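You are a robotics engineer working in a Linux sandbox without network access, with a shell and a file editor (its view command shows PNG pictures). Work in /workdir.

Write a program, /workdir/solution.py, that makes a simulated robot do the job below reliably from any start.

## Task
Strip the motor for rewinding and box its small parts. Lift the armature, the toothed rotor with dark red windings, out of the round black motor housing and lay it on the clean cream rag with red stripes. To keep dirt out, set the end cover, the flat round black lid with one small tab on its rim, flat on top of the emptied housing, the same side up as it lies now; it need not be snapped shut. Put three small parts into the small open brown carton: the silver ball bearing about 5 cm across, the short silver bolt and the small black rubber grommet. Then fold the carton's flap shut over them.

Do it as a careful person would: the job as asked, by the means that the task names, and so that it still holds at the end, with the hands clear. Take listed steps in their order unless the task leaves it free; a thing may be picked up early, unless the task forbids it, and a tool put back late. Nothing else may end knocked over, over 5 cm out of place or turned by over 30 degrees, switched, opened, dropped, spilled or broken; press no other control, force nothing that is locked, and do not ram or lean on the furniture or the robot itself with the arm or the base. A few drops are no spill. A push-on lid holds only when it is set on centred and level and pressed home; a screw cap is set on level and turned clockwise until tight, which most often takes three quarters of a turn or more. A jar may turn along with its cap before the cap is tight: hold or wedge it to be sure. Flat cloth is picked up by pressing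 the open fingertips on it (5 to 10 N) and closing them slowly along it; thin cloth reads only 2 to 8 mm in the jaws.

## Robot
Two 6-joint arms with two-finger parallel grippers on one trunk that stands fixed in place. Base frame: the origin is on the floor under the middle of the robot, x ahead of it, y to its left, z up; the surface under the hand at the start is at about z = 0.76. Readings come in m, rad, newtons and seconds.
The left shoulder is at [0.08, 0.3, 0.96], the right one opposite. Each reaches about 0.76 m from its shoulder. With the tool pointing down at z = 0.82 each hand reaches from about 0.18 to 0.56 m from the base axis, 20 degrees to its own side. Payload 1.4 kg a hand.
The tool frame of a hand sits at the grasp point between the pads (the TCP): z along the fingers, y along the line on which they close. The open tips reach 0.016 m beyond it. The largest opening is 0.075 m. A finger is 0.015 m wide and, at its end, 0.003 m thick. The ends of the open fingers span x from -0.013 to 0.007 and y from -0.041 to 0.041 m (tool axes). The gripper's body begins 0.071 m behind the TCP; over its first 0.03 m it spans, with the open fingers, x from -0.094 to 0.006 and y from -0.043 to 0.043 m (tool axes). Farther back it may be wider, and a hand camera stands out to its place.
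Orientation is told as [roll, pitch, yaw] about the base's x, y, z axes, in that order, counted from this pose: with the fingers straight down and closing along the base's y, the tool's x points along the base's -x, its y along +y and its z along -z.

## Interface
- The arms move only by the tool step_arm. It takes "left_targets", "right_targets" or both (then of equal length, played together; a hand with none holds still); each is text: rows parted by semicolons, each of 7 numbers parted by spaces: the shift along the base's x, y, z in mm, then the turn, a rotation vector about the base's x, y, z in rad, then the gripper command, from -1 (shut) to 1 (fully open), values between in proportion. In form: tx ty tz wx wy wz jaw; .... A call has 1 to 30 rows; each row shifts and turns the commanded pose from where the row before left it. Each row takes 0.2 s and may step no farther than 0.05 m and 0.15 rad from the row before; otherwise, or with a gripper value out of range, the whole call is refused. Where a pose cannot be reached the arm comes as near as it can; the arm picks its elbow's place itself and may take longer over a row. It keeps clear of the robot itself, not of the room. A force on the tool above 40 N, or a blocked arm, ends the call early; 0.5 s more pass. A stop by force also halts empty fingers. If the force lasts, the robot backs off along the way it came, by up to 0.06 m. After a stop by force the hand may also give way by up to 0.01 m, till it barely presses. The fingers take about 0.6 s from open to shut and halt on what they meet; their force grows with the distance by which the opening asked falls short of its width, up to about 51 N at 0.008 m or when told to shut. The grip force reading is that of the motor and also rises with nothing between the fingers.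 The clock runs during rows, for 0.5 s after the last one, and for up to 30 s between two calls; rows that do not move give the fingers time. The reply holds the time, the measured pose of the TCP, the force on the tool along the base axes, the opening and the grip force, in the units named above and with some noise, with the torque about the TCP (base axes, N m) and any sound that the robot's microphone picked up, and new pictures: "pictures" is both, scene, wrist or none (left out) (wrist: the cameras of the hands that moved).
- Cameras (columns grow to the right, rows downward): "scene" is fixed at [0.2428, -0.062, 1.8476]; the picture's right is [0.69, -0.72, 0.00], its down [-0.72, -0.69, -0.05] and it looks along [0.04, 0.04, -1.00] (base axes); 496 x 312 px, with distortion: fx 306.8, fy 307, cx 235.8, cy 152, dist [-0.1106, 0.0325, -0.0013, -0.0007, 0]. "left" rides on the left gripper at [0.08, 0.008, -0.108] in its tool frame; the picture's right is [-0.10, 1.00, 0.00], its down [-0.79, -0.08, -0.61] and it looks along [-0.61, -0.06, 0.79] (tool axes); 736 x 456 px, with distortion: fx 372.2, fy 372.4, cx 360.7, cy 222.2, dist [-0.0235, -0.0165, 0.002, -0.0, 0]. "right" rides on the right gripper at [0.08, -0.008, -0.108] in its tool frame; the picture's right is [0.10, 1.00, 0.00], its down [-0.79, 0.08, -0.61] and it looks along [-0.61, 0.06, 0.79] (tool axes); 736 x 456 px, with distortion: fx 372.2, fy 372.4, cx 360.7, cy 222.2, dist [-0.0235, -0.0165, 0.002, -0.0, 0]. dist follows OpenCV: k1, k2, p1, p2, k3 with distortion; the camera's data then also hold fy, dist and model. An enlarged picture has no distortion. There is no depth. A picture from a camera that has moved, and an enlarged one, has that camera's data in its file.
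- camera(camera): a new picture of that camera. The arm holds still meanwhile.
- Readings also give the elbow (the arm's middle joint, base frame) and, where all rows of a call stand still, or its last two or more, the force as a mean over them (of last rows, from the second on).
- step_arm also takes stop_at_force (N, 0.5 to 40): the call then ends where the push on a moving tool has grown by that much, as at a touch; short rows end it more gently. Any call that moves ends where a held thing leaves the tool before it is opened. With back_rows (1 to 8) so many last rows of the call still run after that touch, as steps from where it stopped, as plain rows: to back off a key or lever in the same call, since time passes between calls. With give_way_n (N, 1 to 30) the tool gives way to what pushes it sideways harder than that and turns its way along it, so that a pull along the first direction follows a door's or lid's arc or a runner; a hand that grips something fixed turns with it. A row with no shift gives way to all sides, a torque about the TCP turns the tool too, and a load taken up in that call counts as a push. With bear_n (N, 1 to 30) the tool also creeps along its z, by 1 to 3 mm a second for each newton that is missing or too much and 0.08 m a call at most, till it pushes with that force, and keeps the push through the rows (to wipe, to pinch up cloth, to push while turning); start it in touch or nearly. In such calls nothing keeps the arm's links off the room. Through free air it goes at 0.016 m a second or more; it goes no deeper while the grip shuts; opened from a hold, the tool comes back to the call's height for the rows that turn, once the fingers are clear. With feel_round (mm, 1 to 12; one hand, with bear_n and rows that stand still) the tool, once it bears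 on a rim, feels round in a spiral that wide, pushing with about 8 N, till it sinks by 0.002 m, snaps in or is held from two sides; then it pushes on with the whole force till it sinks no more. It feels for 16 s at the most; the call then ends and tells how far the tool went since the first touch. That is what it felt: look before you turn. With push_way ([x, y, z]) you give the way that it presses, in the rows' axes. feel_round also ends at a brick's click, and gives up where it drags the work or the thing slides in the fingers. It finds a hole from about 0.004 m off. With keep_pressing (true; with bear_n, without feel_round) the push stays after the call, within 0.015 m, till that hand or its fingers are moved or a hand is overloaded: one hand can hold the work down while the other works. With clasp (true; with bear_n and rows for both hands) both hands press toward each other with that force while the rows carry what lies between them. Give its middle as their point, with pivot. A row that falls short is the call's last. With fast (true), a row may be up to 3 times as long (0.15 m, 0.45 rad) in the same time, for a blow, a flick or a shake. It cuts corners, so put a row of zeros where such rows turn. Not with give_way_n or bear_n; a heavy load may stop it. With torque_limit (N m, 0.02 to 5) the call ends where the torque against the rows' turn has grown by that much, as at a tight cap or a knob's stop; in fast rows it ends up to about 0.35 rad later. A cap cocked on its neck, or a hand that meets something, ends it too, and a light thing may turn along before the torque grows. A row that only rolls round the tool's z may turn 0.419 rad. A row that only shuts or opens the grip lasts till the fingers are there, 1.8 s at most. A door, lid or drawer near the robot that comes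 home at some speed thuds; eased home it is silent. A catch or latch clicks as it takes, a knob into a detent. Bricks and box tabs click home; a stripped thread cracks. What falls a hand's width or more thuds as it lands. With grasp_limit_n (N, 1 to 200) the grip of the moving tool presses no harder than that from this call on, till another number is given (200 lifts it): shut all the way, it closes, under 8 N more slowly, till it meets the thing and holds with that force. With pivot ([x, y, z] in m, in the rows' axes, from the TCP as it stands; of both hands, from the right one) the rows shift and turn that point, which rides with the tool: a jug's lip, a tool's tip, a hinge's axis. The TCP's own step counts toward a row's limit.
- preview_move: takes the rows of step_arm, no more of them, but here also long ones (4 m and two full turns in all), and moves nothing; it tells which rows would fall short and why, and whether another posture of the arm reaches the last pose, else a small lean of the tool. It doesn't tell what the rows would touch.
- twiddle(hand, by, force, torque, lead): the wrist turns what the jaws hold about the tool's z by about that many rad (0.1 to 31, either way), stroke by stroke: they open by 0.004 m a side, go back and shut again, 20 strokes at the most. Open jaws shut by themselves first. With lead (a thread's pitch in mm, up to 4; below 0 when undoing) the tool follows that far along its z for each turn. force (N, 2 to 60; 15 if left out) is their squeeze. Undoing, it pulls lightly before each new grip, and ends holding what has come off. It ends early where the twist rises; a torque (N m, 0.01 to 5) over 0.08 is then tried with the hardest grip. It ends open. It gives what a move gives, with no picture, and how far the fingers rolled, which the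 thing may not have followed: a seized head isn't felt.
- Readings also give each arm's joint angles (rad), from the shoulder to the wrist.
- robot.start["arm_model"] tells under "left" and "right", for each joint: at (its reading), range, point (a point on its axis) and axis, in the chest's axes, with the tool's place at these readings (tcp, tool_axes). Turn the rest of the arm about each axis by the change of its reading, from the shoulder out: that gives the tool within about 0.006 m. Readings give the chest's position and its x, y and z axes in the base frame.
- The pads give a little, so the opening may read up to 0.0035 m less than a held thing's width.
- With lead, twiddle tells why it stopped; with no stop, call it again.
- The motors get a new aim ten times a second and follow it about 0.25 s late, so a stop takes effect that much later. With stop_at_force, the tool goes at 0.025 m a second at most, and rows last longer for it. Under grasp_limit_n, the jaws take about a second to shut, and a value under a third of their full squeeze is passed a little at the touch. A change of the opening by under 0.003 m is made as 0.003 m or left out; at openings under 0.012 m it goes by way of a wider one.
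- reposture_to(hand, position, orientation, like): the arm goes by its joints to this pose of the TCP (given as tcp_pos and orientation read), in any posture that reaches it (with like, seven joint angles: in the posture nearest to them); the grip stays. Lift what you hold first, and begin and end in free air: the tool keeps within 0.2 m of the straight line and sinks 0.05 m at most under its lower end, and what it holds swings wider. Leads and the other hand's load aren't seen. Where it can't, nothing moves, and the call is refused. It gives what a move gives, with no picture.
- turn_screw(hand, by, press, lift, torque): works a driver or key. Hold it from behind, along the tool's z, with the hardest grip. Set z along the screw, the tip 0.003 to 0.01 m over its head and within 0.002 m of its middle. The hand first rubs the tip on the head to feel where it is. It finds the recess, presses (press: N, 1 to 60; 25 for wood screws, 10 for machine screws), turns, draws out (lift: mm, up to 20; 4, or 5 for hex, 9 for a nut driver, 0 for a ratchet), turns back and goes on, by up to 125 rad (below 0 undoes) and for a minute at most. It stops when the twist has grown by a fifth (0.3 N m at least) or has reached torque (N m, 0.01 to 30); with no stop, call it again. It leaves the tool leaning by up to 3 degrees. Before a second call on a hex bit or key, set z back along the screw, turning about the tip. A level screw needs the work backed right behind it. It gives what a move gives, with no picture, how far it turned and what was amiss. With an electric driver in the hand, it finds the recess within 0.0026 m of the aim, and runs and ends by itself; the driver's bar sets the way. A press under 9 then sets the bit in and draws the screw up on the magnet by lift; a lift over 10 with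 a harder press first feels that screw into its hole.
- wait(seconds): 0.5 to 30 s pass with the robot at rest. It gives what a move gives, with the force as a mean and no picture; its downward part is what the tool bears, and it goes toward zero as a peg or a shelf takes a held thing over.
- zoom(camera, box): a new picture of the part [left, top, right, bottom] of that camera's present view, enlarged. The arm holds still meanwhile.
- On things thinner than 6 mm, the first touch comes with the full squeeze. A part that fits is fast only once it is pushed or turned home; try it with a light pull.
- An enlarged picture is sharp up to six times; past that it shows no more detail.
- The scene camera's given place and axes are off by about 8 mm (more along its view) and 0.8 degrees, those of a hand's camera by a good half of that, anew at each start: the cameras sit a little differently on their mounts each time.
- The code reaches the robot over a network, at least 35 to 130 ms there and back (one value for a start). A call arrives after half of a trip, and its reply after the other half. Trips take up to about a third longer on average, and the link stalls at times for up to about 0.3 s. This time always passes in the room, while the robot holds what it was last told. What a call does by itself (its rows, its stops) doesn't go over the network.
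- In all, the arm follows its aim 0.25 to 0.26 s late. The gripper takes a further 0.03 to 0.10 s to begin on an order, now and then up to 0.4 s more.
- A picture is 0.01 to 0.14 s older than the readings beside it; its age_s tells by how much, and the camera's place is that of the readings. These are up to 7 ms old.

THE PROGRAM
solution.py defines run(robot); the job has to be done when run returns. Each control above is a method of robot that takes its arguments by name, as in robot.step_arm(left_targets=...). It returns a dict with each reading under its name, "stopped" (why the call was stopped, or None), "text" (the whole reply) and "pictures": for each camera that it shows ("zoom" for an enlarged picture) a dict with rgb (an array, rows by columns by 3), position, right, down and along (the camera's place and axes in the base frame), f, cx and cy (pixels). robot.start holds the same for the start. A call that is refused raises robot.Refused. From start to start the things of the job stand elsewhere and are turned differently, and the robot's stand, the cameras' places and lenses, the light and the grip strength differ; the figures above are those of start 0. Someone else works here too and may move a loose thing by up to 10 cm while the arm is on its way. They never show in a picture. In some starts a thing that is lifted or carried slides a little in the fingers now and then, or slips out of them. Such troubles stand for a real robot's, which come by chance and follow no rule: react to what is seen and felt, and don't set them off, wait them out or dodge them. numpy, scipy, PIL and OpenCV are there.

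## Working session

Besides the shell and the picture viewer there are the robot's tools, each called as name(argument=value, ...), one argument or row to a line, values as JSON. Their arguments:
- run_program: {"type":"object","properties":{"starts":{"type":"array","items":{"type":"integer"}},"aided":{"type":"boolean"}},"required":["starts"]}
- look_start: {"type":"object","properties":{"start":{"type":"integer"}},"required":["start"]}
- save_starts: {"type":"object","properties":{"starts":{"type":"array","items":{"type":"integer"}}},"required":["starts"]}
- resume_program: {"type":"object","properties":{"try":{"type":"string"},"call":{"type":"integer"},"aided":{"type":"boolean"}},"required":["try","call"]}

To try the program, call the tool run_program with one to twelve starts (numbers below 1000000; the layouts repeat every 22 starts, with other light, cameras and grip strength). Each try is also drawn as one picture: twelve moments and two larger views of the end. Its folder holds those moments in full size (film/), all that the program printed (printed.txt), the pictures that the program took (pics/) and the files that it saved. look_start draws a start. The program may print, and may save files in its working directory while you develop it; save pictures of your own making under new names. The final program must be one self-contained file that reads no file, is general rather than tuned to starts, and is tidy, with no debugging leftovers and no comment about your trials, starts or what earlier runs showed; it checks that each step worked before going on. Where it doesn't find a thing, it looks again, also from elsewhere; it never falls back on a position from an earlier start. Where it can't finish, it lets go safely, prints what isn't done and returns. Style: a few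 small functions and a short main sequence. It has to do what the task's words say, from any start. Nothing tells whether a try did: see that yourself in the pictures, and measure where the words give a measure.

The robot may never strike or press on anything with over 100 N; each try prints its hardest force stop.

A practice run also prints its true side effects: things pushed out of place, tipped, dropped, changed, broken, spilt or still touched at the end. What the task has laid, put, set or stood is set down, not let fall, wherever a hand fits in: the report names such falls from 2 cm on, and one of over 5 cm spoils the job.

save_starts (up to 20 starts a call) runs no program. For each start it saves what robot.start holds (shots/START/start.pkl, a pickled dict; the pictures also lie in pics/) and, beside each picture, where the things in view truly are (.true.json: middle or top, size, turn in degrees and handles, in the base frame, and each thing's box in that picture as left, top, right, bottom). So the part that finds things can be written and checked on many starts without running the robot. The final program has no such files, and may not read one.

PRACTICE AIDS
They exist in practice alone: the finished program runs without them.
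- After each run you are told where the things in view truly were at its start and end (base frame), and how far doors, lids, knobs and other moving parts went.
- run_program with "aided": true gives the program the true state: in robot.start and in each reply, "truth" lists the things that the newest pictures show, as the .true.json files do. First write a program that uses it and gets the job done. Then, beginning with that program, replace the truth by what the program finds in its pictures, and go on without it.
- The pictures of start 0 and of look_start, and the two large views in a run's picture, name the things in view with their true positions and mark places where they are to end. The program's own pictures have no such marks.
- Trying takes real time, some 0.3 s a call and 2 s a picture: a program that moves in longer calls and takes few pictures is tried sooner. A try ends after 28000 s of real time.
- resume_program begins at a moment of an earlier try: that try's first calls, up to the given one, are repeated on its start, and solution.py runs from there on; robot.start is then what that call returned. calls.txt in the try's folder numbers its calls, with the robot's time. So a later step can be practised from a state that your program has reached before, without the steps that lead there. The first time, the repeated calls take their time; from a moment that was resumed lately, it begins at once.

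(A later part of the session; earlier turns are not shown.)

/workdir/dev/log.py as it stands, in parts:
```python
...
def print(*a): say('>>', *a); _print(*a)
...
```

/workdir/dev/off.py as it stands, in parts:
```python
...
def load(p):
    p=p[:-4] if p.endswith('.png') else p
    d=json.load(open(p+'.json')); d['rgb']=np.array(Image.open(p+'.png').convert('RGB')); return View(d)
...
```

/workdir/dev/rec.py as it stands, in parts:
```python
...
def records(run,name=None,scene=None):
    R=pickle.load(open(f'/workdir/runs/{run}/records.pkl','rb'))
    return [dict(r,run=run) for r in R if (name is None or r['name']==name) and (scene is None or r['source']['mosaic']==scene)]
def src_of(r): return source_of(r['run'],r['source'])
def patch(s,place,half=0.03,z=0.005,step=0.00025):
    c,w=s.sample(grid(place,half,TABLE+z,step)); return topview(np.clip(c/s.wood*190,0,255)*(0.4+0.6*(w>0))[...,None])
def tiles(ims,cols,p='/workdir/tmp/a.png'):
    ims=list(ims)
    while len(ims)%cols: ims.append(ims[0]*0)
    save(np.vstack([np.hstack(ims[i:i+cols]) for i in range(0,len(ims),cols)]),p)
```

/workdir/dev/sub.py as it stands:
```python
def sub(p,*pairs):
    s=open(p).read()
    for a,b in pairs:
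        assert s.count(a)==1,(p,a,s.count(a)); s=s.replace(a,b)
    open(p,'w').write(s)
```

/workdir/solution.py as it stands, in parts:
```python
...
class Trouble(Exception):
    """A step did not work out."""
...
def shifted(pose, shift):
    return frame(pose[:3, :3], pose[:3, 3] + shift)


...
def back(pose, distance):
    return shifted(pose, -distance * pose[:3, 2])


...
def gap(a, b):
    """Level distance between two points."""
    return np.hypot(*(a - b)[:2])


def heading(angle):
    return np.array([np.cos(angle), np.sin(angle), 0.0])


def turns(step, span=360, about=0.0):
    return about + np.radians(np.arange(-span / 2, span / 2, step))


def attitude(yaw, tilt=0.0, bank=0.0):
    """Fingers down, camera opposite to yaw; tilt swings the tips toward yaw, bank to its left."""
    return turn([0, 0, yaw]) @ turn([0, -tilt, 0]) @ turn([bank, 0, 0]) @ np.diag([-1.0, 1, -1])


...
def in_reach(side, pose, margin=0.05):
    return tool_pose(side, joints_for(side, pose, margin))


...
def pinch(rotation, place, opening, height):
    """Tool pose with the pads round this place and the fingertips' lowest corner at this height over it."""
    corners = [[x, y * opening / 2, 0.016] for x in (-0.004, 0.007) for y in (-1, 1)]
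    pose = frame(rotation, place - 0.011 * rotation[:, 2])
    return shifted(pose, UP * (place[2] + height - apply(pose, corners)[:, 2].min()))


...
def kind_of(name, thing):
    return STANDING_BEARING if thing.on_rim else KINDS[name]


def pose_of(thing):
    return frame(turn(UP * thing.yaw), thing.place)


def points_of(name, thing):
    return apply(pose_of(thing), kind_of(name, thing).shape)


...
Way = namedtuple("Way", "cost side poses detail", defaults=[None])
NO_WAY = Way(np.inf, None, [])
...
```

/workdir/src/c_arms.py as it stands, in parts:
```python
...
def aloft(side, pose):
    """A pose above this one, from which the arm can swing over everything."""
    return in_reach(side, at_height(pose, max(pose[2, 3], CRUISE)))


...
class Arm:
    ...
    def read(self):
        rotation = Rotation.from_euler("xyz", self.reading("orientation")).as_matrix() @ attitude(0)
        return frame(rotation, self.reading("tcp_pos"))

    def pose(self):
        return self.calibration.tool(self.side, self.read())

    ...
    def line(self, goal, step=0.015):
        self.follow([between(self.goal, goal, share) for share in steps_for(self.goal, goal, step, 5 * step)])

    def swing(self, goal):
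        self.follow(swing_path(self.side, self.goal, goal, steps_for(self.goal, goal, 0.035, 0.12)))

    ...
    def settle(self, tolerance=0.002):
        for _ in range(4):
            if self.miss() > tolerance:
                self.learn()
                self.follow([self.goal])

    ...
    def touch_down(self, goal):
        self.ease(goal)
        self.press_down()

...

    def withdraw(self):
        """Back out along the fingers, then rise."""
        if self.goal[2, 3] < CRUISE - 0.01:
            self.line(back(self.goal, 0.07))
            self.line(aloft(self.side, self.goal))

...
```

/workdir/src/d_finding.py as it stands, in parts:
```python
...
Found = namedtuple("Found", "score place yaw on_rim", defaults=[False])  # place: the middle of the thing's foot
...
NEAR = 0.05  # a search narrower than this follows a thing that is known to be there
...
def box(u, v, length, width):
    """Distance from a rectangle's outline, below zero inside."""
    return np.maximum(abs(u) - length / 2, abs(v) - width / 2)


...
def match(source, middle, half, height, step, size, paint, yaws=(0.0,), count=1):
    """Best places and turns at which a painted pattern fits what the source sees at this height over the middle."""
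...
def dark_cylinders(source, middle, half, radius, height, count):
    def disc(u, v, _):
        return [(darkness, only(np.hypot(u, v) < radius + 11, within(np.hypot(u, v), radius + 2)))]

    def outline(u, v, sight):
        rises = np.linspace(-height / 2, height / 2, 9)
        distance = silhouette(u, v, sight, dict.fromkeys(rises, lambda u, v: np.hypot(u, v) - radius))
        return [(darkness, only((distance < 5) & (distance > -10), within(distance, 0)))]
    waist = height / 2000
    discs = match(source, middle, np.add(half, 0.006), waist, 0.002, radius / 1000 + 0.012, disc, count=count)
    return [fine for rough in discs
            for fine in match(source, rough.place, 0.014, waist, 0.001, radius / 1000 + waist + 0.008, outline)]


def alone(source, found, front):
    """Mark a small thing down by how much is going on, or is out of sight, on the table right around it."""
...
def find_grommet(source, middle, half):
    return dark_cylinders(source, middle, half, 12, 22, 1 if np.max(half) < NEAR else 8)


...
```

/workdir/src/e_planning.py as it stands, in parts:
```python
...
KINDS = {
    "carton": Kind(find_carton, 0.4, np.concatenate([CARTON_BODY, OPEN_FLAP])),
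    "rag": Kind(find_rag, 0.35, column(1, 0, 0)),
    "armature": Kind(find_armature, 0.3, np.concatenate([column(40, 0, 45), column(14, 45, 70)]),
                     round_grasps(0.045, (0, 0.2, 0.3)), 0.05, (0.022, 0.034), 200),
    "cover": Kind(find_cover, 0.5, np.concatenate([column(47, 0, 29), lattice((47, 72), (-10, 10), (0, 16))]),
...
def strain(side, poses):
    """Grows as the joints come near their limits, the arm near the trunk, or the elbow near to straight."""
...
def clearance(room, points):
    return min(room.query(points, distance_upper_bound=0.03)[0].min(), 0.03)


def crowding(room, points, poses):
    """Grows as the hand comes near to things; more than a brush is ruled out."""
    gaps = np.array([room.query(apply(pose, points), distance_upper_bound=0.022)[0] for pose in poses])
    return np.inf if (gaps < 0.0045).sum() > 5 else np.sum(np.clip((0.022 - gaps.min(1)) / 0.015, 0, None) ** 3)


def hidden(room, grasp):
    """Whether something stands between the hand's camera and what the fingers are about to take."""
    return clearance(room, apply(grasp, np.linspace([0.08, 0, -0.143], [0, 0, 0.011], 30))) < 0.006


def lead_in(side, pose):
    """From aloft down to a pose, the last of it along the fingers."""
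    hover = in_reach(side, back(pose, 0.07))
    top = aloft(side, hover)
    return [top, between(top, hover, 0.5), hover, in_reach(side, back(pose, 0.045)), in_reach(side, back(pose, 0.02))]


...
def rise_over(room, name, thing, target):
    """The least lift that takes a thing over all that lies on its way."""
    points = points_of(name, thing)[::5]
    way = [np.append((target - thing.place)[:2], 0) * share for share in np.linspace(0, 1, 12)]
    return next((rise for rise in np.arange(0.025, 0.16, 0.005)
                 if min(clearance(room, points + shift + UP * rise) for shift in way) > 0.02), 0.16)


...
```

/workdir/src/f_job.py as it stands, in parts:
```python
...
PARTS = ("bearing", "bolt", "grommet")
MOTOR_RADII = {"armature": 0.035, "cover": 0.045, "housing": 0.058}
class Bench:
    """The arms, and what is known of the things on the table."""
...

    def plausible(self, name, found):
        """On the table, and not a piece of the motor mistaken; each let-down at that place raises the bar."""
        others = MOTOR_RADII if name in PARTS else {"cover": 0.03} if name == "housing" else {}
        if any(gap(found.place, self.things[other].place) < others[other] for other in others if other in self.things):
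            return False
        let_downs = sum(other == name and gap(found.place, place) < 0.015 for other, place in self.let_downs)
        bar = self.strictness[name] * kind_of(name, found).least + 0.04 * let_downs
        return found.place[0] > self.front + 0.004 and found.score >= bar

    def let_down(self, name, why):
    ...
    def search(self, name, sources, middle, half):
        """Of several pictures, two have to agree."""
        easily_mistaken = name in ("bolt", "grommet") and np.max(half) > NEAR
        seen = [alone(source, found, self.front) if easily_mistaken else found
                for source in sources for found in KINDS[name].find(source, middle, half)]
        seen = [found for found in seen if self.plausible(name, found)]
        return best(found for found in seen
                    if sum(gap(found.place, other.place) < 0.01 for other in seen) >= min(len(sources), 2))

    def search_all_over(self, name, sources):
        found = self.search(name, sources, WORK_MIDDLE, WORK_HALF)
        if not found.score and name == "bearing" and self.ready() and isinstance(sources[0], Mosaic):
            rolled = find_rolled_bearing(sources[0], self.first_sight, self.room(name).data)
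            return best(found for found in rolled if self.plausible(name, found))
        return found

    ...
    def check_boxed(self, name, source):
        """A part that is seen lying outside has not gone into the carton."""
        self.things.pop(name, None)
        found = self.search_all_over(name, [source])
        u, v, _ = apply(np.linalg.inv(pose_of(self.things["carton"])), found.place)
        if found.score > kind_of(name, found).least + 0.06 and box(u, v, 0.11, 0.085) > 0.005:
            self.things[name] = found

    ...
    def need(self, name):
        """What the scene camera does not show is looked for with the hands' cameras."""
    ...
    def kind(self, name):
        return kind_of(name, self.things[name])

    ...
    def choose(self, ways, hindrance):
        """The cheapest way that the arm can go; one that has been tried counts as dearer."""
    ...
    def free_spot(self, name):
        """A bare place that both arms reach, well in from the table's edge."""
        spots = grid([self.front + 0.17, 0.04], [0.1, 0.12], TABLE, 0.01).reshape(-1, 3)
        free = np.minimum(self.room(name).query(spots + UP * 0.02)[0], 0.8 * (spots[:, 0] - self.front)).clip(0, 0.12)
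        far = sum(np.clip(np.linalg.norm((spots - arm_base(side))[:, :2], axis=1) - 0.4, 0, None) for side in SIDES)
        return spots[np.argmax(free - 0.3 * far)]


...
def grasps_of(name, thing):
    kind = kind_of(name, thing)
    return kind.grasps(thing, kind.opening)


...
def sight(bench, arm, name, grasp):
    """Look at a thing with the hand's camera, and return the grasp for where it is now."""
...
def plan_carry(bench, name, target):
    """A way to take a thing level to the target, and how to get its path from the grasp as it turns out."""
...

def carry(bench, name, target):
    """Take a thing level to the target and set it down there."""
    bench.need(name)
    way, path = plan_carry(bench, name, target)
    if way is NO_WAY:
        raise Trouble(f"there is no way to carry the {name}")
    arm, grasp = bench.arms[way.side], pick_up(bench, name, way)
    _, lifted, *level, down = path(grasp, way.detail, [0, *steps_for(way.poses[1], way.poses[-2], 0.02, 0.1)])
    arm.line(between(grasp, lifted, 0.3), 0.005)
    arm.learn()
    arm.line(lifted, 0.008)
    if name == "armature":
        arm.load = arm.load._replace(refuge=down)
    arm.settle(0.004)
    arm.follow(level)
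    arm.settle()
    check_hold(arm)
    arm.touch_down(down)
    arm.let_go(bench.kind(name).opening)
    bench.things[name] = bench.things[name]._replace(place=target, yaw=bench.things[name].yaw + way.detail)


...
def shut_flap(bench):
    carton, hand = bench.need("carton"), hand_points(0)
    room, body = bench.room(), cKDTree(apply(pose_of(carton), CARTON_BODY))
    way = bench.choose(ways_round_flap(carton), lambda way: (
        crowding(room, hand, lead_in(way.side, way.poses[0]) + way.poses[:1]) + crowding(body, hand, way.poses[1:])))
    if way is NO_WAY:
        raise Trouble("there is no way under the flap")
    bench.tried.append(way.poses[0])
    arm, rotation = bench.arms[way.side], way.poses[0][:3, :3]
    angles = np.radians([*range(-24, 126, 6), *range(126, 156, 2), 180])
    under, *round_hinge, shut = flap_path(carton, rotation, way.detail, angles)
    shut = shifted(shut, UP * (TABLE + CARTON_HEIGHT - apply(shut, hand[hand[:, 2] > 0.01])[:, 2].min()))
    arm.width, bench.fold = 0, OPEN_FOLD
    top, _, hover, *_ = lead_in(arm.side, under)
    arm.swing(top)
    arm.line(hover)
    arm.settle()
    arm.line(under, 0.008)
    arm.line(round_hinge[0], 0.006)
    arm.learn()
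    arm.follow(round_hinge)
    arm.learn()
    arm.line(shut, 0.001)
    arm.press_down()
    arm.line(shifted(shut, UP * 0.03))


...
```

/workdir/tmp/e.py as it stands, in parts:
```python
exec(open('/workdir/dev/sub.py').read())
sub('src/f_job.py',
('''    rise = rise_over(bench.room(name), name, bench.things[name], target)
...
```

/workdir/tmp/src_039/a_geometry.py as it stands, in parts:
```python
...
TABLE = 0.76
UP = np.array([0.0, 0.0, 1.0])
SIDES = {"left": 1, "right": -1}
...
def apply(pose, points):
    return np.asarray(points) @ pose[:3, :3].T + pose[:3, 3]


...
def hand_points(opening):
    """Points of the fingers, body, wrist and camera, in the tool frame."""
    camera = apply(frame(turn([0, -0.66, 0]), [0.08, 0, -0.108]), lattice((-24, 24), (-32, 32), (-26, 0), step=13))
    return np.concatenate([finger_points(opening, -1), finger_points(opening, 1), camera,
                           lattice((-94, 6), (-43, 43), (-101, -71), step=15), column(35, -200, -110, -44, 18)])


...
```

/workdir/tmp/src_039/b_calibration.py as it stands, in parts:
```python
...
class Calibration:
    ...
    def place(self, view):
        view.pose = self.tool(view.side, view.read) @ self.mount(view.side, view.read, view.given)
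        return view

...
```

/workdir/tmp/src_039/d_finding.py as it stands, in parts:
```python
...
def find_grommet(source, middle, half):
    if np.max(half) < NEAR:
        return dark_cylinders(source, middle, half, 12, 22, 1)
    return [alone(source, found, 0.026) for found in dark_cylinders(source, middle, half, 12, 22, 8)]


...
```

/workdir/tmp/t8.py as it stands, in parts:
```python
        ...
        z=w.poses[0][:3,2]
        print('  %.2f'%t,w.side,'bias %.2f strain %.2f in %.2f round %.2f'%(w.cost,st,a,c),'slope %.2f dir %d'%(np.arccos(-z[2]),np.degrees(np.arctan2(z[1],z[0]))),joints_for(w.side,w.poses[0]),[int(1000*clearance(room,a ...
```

View /workdir/tmp/a.png

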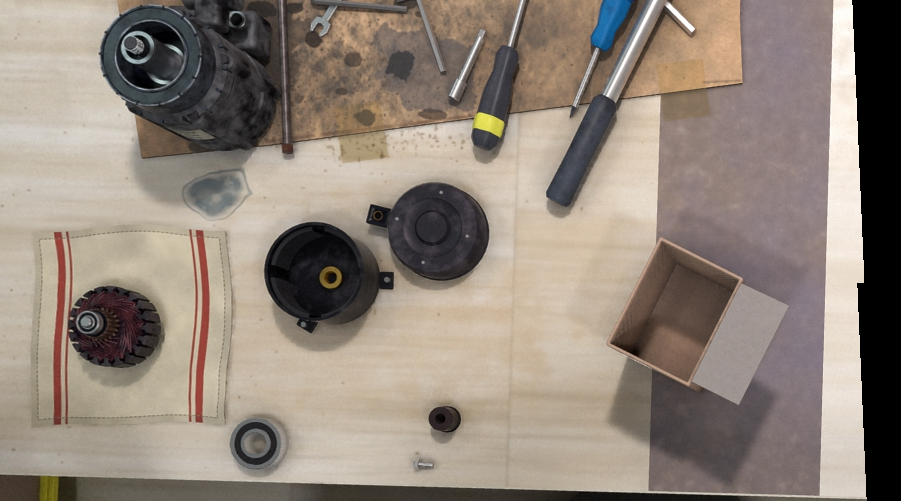

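```bash
cd /workdir && cat > tmp/b.py <<'E'
exec(open('/workdir/dev/rec.py').read())
import os,time
class FakeArm:
    def can_follow(s,p): return True
def bench_of(run,ck=3):
    st=pickle.load(open(f'/workdir/runs/{run}/ck_{ck}.pkl','rb'))
    b=Bench.__new__(Bench); b.__dict__.update(st['bench'],things={k:Found(*v) for k,v in st['things'].items()},strictness=dict.fromkeys(KINDS,1.0),arms={s:FakeArm() for s in SIDES},tried=[])
    return b
fmt=lambda r:'%.2f (%d,%d) %d'%(r.score,*r.place[:2]*1000,np.degrees(r.yaw))+' RIM'*r.on_rim
E
cat > tmp/s18.py <<'E'
exec(open('/workdir/tmp/b.py').read())
b=bench_of('044_start205',2); b.things['cover']=th=Found(0.8,np.array([0.469,0.111,TABLE]),np.radians(76)); print(fmt(b.things['housing']))
room,hand=b.room('cover'),hand_points(0.036)
for side in SIDES:
  for bias,g in grasps_of('cover',th):
    P=lead_in(side,g)+[g]
    print(side,'%.2f strain %.2f'%(bias**.5,strain(side,[g])),[int(1000*clearance(room,apply(p,hand))) for p in P],'crowd %.1f'%crowding(room,hand,P),hidden(room,g))
print(rise_over(room,'cover',th,b.things['housing'].place+UP*0.046))
ims=[]
for r in records('044_start202','t_grommet')[:5]:
    s=src_of(r); ims.append(patch(s,r['thing'][1],0.04,0.011,0.0004)); print(r['n'],r['found'][0][0],[fmt(f) for f in find_grommet(s,r['thing'][1],0.018)])
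r=records('044_start203','t_bolt')[-1]; ims.append(patch(src_of(r),r['thing'][1],0.04,0.005,0.0004))
q=[x for x in records('044_start203','rag',True) if x['n']>=311][0]; ims.append(patch(src_of(q),r['thing'][1],0.04,0.005,0.0004))
ims.append(patch(src_of(records('044_start203','rag',True)[0]),r['thing'][1],0.04,0.005,0.0004))
tiles(ims,4)
E
python3 tmp/s18.py; sed -n '/jaws 0.01[0-9]* ->/,+4p' runs/044_start203/log.txt | cut -c1-150 | head
```

```text
0.75 (422,219) 0
left 0.00 strain 0.00 [30, 30, 29, 9, 2, 0] crowd inf False
left 0.20 strain 0.00 [30, 30, 30, 13, 2, 1] crowd inf False
left 0.35 strain 0.00 [30, 30, 30, 16, 5, 1] crowd inf False
left 0.50 strain 0.03 [30, 30, 30, 16, 5, 1] crowd inf False
left 0.60 strain 0.12 [30, 30, 30, 17, 6, 1] crowd inf False
left 0.30 strain 0.00 [30, 30, 8, 2, 0, 0] crowd inf False
left 0.45 strain 0.00 [30, 30, 0, 0, 0, 1] crowd inf False
left 0.60 strain 0.00 [30, 19, 0, 1, 1, 0] crowd inf False
right 0.00 strain inf [30, 30, 30, 30, 30, 0] crowd inf False
right 0.20 strain inf [30, 30, 30, 30, 30, 1] crowd inf False
right 0.35 strain inf [30, 30, 30, 30, 27, 1] crowd inf False
right 0.50 strain inf [30, 30, 30, 25, 13, 1] crowd inf False
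right 0.60 strain inf [30, 30, 30, 18, 6, 1] crowd inf False
right 0.30 strain inf [30, 30, 30, 30, 30, 0] crowd inf False
right 0.45 strain inf [30, 30, 30, 30, 30, 1] crowd inf False
right 0.60 strain inf [30, 30, 30, 30, 30, 0] crowd inf False
0.07
388 0.9118112563515904 ['0.91 (519,131) 0']
391 0.90737013062123 ['0.91 (518,129) 0']
433 0.8904912148190134 ['0.89 (460,28) 0']
436 0.0 []
463 0.8241316705580204 ['0.82 (463,26) 0']
[274  414] jaws 0.0103 -> 0.0104 0.2 miss [ 0.3 -1.9 -0.7] [-0.2  0.   0.1]
[293  428]    all bearing 1 BOXED 0.68 (341,-119) 0 
[293  428]    all bolt 1 BOXED 0.62 (408,-256) -150 
[294  428] way right cost 0.59 slope 0.20 detail None joints [ 0.2   0.87  1.46  1.   -0.06 -0.32]
[295  428] way right cost 2.64 slope 0.50 detail 0.0 joints [ 0.07  0.37  2.31 -0.    0.21 -0.41]
```

View /workdir/tmp/a.png

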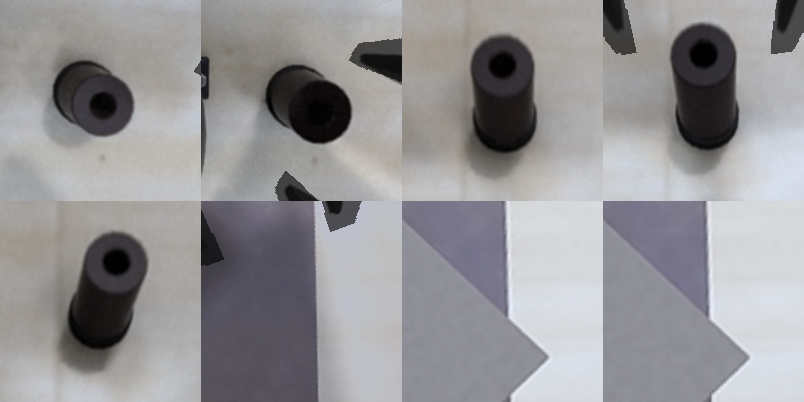

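```bash
cd /workdir && python3 - <<'E'
exec(open('/workdir/dev/sub.py').read())
sub('src/d_finding.py',
('''    waist = height / 2000
    discs = match(source, middle, np.add(half, 0.006), waist, 0.002, radius / 1000 + 0.012, disc, count=count)
    return [fine for rough in discs
            for fine in match(source, rough.place, 0.014, waist, 0.001, radius / 1000 + waist + 0.008, outline)]
''','''    waist = height / 2000
    if np.max(half) < NEAR:
        return match(source, middle, half, waist, 0.001, radius / 1000 + waist + 0.008, outline)
    return [fine for rough in match(source, middle, half, waist, 0.002, radius / 1000 + 0.012, disc, count=count)
            for fine in dark_cylinders(source, rough.place, 0.014, radius, height, 1)]
'''),
('12, 22, 1 if np.max(half) < NEAR else 8)','12, 22, 8)'))
sub('src/f_job.py',
('''    def plausible(self, name, found):
        """On the table, and not a piece of the motor mistaken; each let-down at that place raises the bar."""
        others = MOTOR_RADII if name in PARTS else {"cover": 0.03} if name == "housing" else {}
        if any(gap(found.place, self.things[other].place) < others[other] for other in others if other in self.things):
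            return False
        let_downs = sum(other == name and gap(found.place, place) < 0.015 for other, place in self.let_downs)
        bar = self.strictness[name] * kind_of(name, found).least + 0.04 * let_downs
        return found.place[0] > self.front + 0.004 and found.score >= bar
''','''    def mistaken(self, name, found, source):
        """Whether a find is really a piece of the motor, or of the carton that stands in the line of sight."""
        others = MOTOR_RADII if name in PARTS else {"cover": 0.03} if name == "housing" else {}
        if any(gap(found.place, self.things[other].place) < others[other] for other in others if other in self.things):
            return True
        if name not in PARTS or "carton" not in self.things:
            return False
        sight_line = np.linspace(found.place, source.pose[:3, 3], 400)
        return clearance(cKDTree(points_of("carton", self.things["carton"])), sight_line) < 0.004

    def plausible(self, name, found, source):
        """Each let-down at a place raises the bar there."""
        let_downs = sum(other == name and gap(found.place, place) < 0.015 for other, place in self.let_downs)
        bar = self.strictness[name] * kind_of(name, found).least + 0.04 * let_downs
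        return found.score >= bar and found.place[0] > self.front + 0.004 and not self.mistaken(name, found, source)

    def sightings(self, name, source, middle, half):
        finds = KINDS[name].find(source, middle, half)
        if name in ("bolt", "grommet") and np.max(half) > NEAR:
            finds = [alone(source, found, self.front) for found in finds]
        return [found for found in finds if self.plausible(name, found, source)]
'''),
('''        easily_mistaken = name in ("bolt", "grommet") and np.max(half) > NEAR
        seen = [alone(source, found, self.front) if easily_mistaken else found
                for source in sources for found in KINDS[name].find(source, middle, half)]
        seen = [found for found in seen if self.plausible(name, found)]
''','''        seen = [found for source in sources for found in self.sightings(name, source, middle, half)]
'''),
('for found in rolled if self.plausible(name, found))','for found in rolled if self.plausible(name, found, sources[0]))'),
('''        u, v, _ = apply(np.linalg.inv(pose_of(self.things["carton"])), found.place)
        if found.score > kind_of(name, found).least + 0.06 and box(u, v, 0.11, 0.085) > 0.005:
''','''        if found.score > kind_of(name, found).least + 0.06:
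'''),
('''def carry(bench, name, target):
    """Take a thing level to the target and set it down there."""
    bench.need(name)
    way, path = plan_carry(bench, name, target)
    if way is NO_WAY:
        raise Trouble(f"there is no way to carry the {name}")
''','''def way_out(bench, name):
    """A short shift that slides a thing past all others, to more room and toward the free part of the table."""
    thing, room, spot = bench.things[name], bench.room(name), bench.free_spot(name)
    points = points_of(name, thing)[::3]

    def merit(shift):
        gaps = [room.query(points + share * shift)[0].min() for share in np.linspace(0, 1, 8)]
        if min(gaps) < min(gaps[0], 0.01) - 0.002 or (points + shift)[:, 0].min() < bench.front + 0.02:
            return -np.inf
        return min(gaps[-1], 0.05) - 0.3 * gap(thing.place + shift, spot)
    shifts = [length * heading(angle) for length, angle in product((0.03, 0.06), turns(15))]
    return max([np.zeros(3), *shifts], key=merit)


def slide_clear(bench, name):
    """Where the hand cannot get round a thing, its fingertips press on the top and slide it into the open."""
    shape, shift = bench.kind(name).shape, way_out(bench, name)
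    top, spread = bench.things[name].place + UP * shape[:, 2].max(), np.clip(2 * shape[:, 1].max() - 0.008, 0.002, 0.05)
    touches = [(tilt, pinch(attitude(yaw, tilt), top, spread, 0)) for yaw, tilt in product(turns(20), (0, 0.2, 0.4, 0.6))]
    room, hand = bench.room(name), hand_points(spread)
    way = bench.choose((Way(tilt ** 2, side, [pose, shifted(pose, shift)]) for side, (tilt, pose) in product(SIDES, touches)),
                       lambda way: crowding(room, hand, lead_in(way.side, way.poses[0]) + way.poses))
    if way is NO_WAY or not shift.any():
        raise Trouble(f"there is no way to take the {name}")
    arm, (start, end) = bench.arms[way.side], way.poses
    arm.width = spread
    bench.tried.append(start)
    arm.come_above(start)
    arm.touch_down(start)
    arm.line(shifted(start, -0.009 * UP), 0.003)
    arm.line(shifted(end, -0.009 * UP), 0.004)
    arm.line(shifted(end, 0.015 * UP), 0.005)


def carry(bench, name, target):
    """Take a thing level to the target and set it down there."""
    bench.need(name)
    way, path = plan_carry(bench, name, target)
    if way is NO_WAY and name == "armature":
        raise Trouble("there is no way to take the armature")
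    if way is NO_WAY:
        return slide_clear(bench, name)
'''),
('''    top, _, hover, *_ = lead_in(arm.side, under)
    arm.swing(top)
    arm.line(hover)
    arm.settle()
''','''    arm.come_above(under)
    arm.settle()
'''))
sub('src/c_arms.py',('''    def withdraw(self):''','''    def come_above(self, pose):
        hover = in_reach(self.side, back(pose, 0.07))
        self.swing(aloft(self.side, hover))
        self.line(hover)

    def withdraw(self):'''))
E
dev/mk.sh 044_start205/ck_2.pkl && printf "FRESH = True\n" >> solution.py
```

```text
(no output)
```

resume_program(
  try="044_start205",
  call=133,
)

```text
start 205: the program ran to its end; ended at 492 s after 176 calls; force stops 0; side effects: motor end cover was let fall 5 cm into its place; picture: runs/045_start205/film.png
truly, at the start (base frame, m): motor armature middle [0.43, 0.23, 0.797], turned -90.0 degrees; clean cream rag middle [0.373, 0.438, 0.761], its own corners [[0.266, 0.535, 0.761], [0.275, 0.338, 0.761], [0.473, 0.345, 0.762], [0.465, 0.542, 0.761]], 100% lying open; motor end cover middle [0.471, 0.05, 0.774], turned -90.0 degrees; motor housing middle [0.43, 0.224, 0.783], turned -90.0 degrees; old bearing middle [0.257, 0.299, 0.767], turned 37.0 degrees; small open carton middle [0.388, -0.13, 0.817], turned 155.0 degrees; rubber grommet middle [0.287, 0.112, 0.771], turned -16.0 degrees; carton flap middle [0.36, -0.191, 0.881], turned to 11.7 degrees (shut 180.0, open 0.0); compressor shaft middle [0.604, 0.347, 0.904], turned to -0.0 degrees (shut 0.0, open 360.0); compressor pulley seat middle [0.604, 0.347, 0.863], turned to 0.0 degrees (shut 0.0, open 360.0); air-con compressor middle [0.622, 0.345, 0.833], turned -90.0 degrees; small pry bar middle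 [0.675, 0.291, 0.767], turned 4.0 degrees; grey screwdriver middle [0.648, 0.061, 0.776], turned -13.0 degrees; extension bar middle [0.648, 0.101, 0.768], turned -22.0 degrees; small spanner middle [0.71, 0.238, 0.765], turned -30.0 degrees; small hex key middle [0.715, 0.215, 0.766], turned -92.0 degrees
truly, at the end (base frame, m): motor armature middle [0.369, 0.438, 0.793], turned -91.0 degrees; clean cream rag middle [0.373, 0.438, 0.761], its own corners [[0.266, 0.535, 0.761], [0.275, 0.338, 0.761], [0.473, 0.345, 0.762], [0.465, 0.542, 0.761]], 100% lying open; motor end cover middle [0.463, 0.116, 0.774], turned -6.0 degrees; motor housing middle [0.427, 0.226, 0.783], turned -90.0 degrees; old bearing middle [0.257, 0.299, 0.767], turned 37.0 degrees; small open carton middle [0.388, -0.13, 0.817], turned 155.0 degrees; rubber grommet middle [0.287, 0.112, 0.771], turned -16.0 degrees; carton flap middle [0.36, -0.191, 0.881], turned to 11.7 degrees (shut 180.0, open 0.0); vice jaw middle [0.38, -0.718, 0.83], slid to -0.0 (shut 0.0, open 0.08); vice screw bar middle [0.38, -0.793, 0.806], turned to -0.0 degrees (shut 0.0, open 200.0)
truly, parts that move: carton flap turns from 180 (shut) to 0 (open) degrees: 11.7 at the start, 11.7 to 11.7 on the way, 11.7 at the end; compressor shaft turns from 0 (shut) to 360 (open) degrees: -0 at the start, -0 to -0 on the way, -0 at the end; compressor pulley seat turns from 0 (shut) to 360 (open) degrees: 0 at the start, 0 to 0 on the way, 0 at the end; vice jaw slides from 0 (shut) to 80 (open) mm: -0 at the start, -0 to -0 on the way, -0 at the end; vice screw bar turns from 0 (shut) to 200 (open) degrees: -0 at the start, -0 to -0 on the way, -0 at the end
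Not done
cpu 66
```

```bash
cd /workdir && wc -l src/*.py dev/*.py && cat runs/045_start205/log.txt | tail -80 && cat dev/mk.sh
```

```text
   236 src/a_geometry.py
   135 src/b_calibration.py
   251 src/c_arms.py
   302 src/d_finding.py
   168 src/e_planning.py
   490 src/f_job.py
    34 dev/ba.py
    50 dev/ba2.py
    34 dev/calchk.py
    48 dev/dbg.py
    30 dev/e1.py
    21 dev/e10.py
    17 dev/e11.py
     6 dev/e12.py
    38 dev/e2.py
    43 dev/e3.py
    14 dev/e4.py
    29 dev/e5.py
    27 dev/e6.py
    13 dev/e7.py
     0 dev/e7b.py
    40 dev/e8.py
    16 dev/e9.py
    31 dev/fit.py
    22 dev/fr.py
    60 dev/harness.py
    31 dev/kin.py
    46 dev/late.py
    33 dev/lib0.py
   118 dev/log.py
    12 dev/mont.py
    41 dev/off.py
    53 dev/plan.py
    13 dev/plot.py
    26 dev/rec.py
     5 dev/sub.py
    40 dev/tc.py
    15 dev/tf.py
    24 dev/tips.py
     8 dev/truth.py
  2620 total
[115    0]    scene cover near []
[115    0]    scene cover all ['0.83 (469,111) 76', '0.37 (432,232) -181']
[115    0] == STEP 2 set the cover on the housing
[115    0] way NONE
[116    0] way left cost 0.00 slope 0.00 detail None joints [-0.53  0.83  1.36  0.95  0.    1.57]
[124  241] touch miss [ 1.3 -1.5  1.8] [ 0.  -0.2  0.1] steps 2 [-0.3 -1.5 -2. ] [0.4, -0.4, 1.4] [0.9, -1.5, 4.2]
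[140  259] way NONE
[141  259] way left cost 0.00 slope 0.00 detail None joints [-0.53  0.89  1.25  1.    0.    1.21]
[150  287] touch miss [-0.5 -0.   0.9] [ 0.  -0.1 -0. ] steps 2 [-1.9 -0.8 -1. ] [0.6, -0.5, 1.3] [3.7, -3.1, 5.2]
[167  306] way NONE
[168  306] way left cost 0.00 slope 0.00 detail None joints [-0.53  0.95  1.14  1.05  0.    0.87]
[179  335] touch miss [ 1.2 -0.2  2. ] [-0.1 -0.2  0.2] steps 2 [-1.6 -0.4 -2.2] [1.1, -1.0, 1.3] [0.4, -0.9, 4.3]
[195  353] way NONE
[196  353] way left cost 0.00 slope 0.00 detail None joints [-0.39  0.97  1.1   1.07  0.   -0.74]
[204  378] touch miss [-0.3 -0.1 -1.1] [ 0.2  0.1 -0.1] steps 2 [-1.9 -1.1 -2.4] [-0.9, 0.8, 1.1] [6.5, -1.3, 6.0]
[220  395] way NONE
[221  395] way left cost 0.00 slope 0.00 detail None joints [-0.52  0.99  1.06  1.09  0.    0.53]
[229  421] touch miss [-0.5  0.2  0.3] [0.2 0.2 0. ] steps 2 [-2.  -0.8 -1.8] [0.1, -1.3, 1.7] [0.5, -1.0, 4.8]
[245  439] way NONE
[246  439] way left cost 0.00 slope 0.00 detail None joints [-0.58  0.82  1.37  0.95  0.    1.52]
[255  466] touch miss [ 0.2 -0.4  2.6] [-0.2 -0.4 -0. ] steps 2 [-0.3 -1.8 -1.8] [0.3, -0.3, 1.1] [1.3, -1.6, 5.2]
[281  484] >> Not done
[281  484] >> cpu 66
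#!/bin/bash
# mk.sh [resume checkpoint]   (CLEAN=1: no logging)
cd /workdir
if [ -n "$CLEAN" ]; then cat src/[a-z]_*.py > solution.py; else cat src/[a-z]_*.py dev/log.py > solution.py; fi
[ -n "$1" ] && echo "RESUME = '$1'" >> solution.py
python3 -c "import ast;ast.parse(open('solution.py').read())"
```

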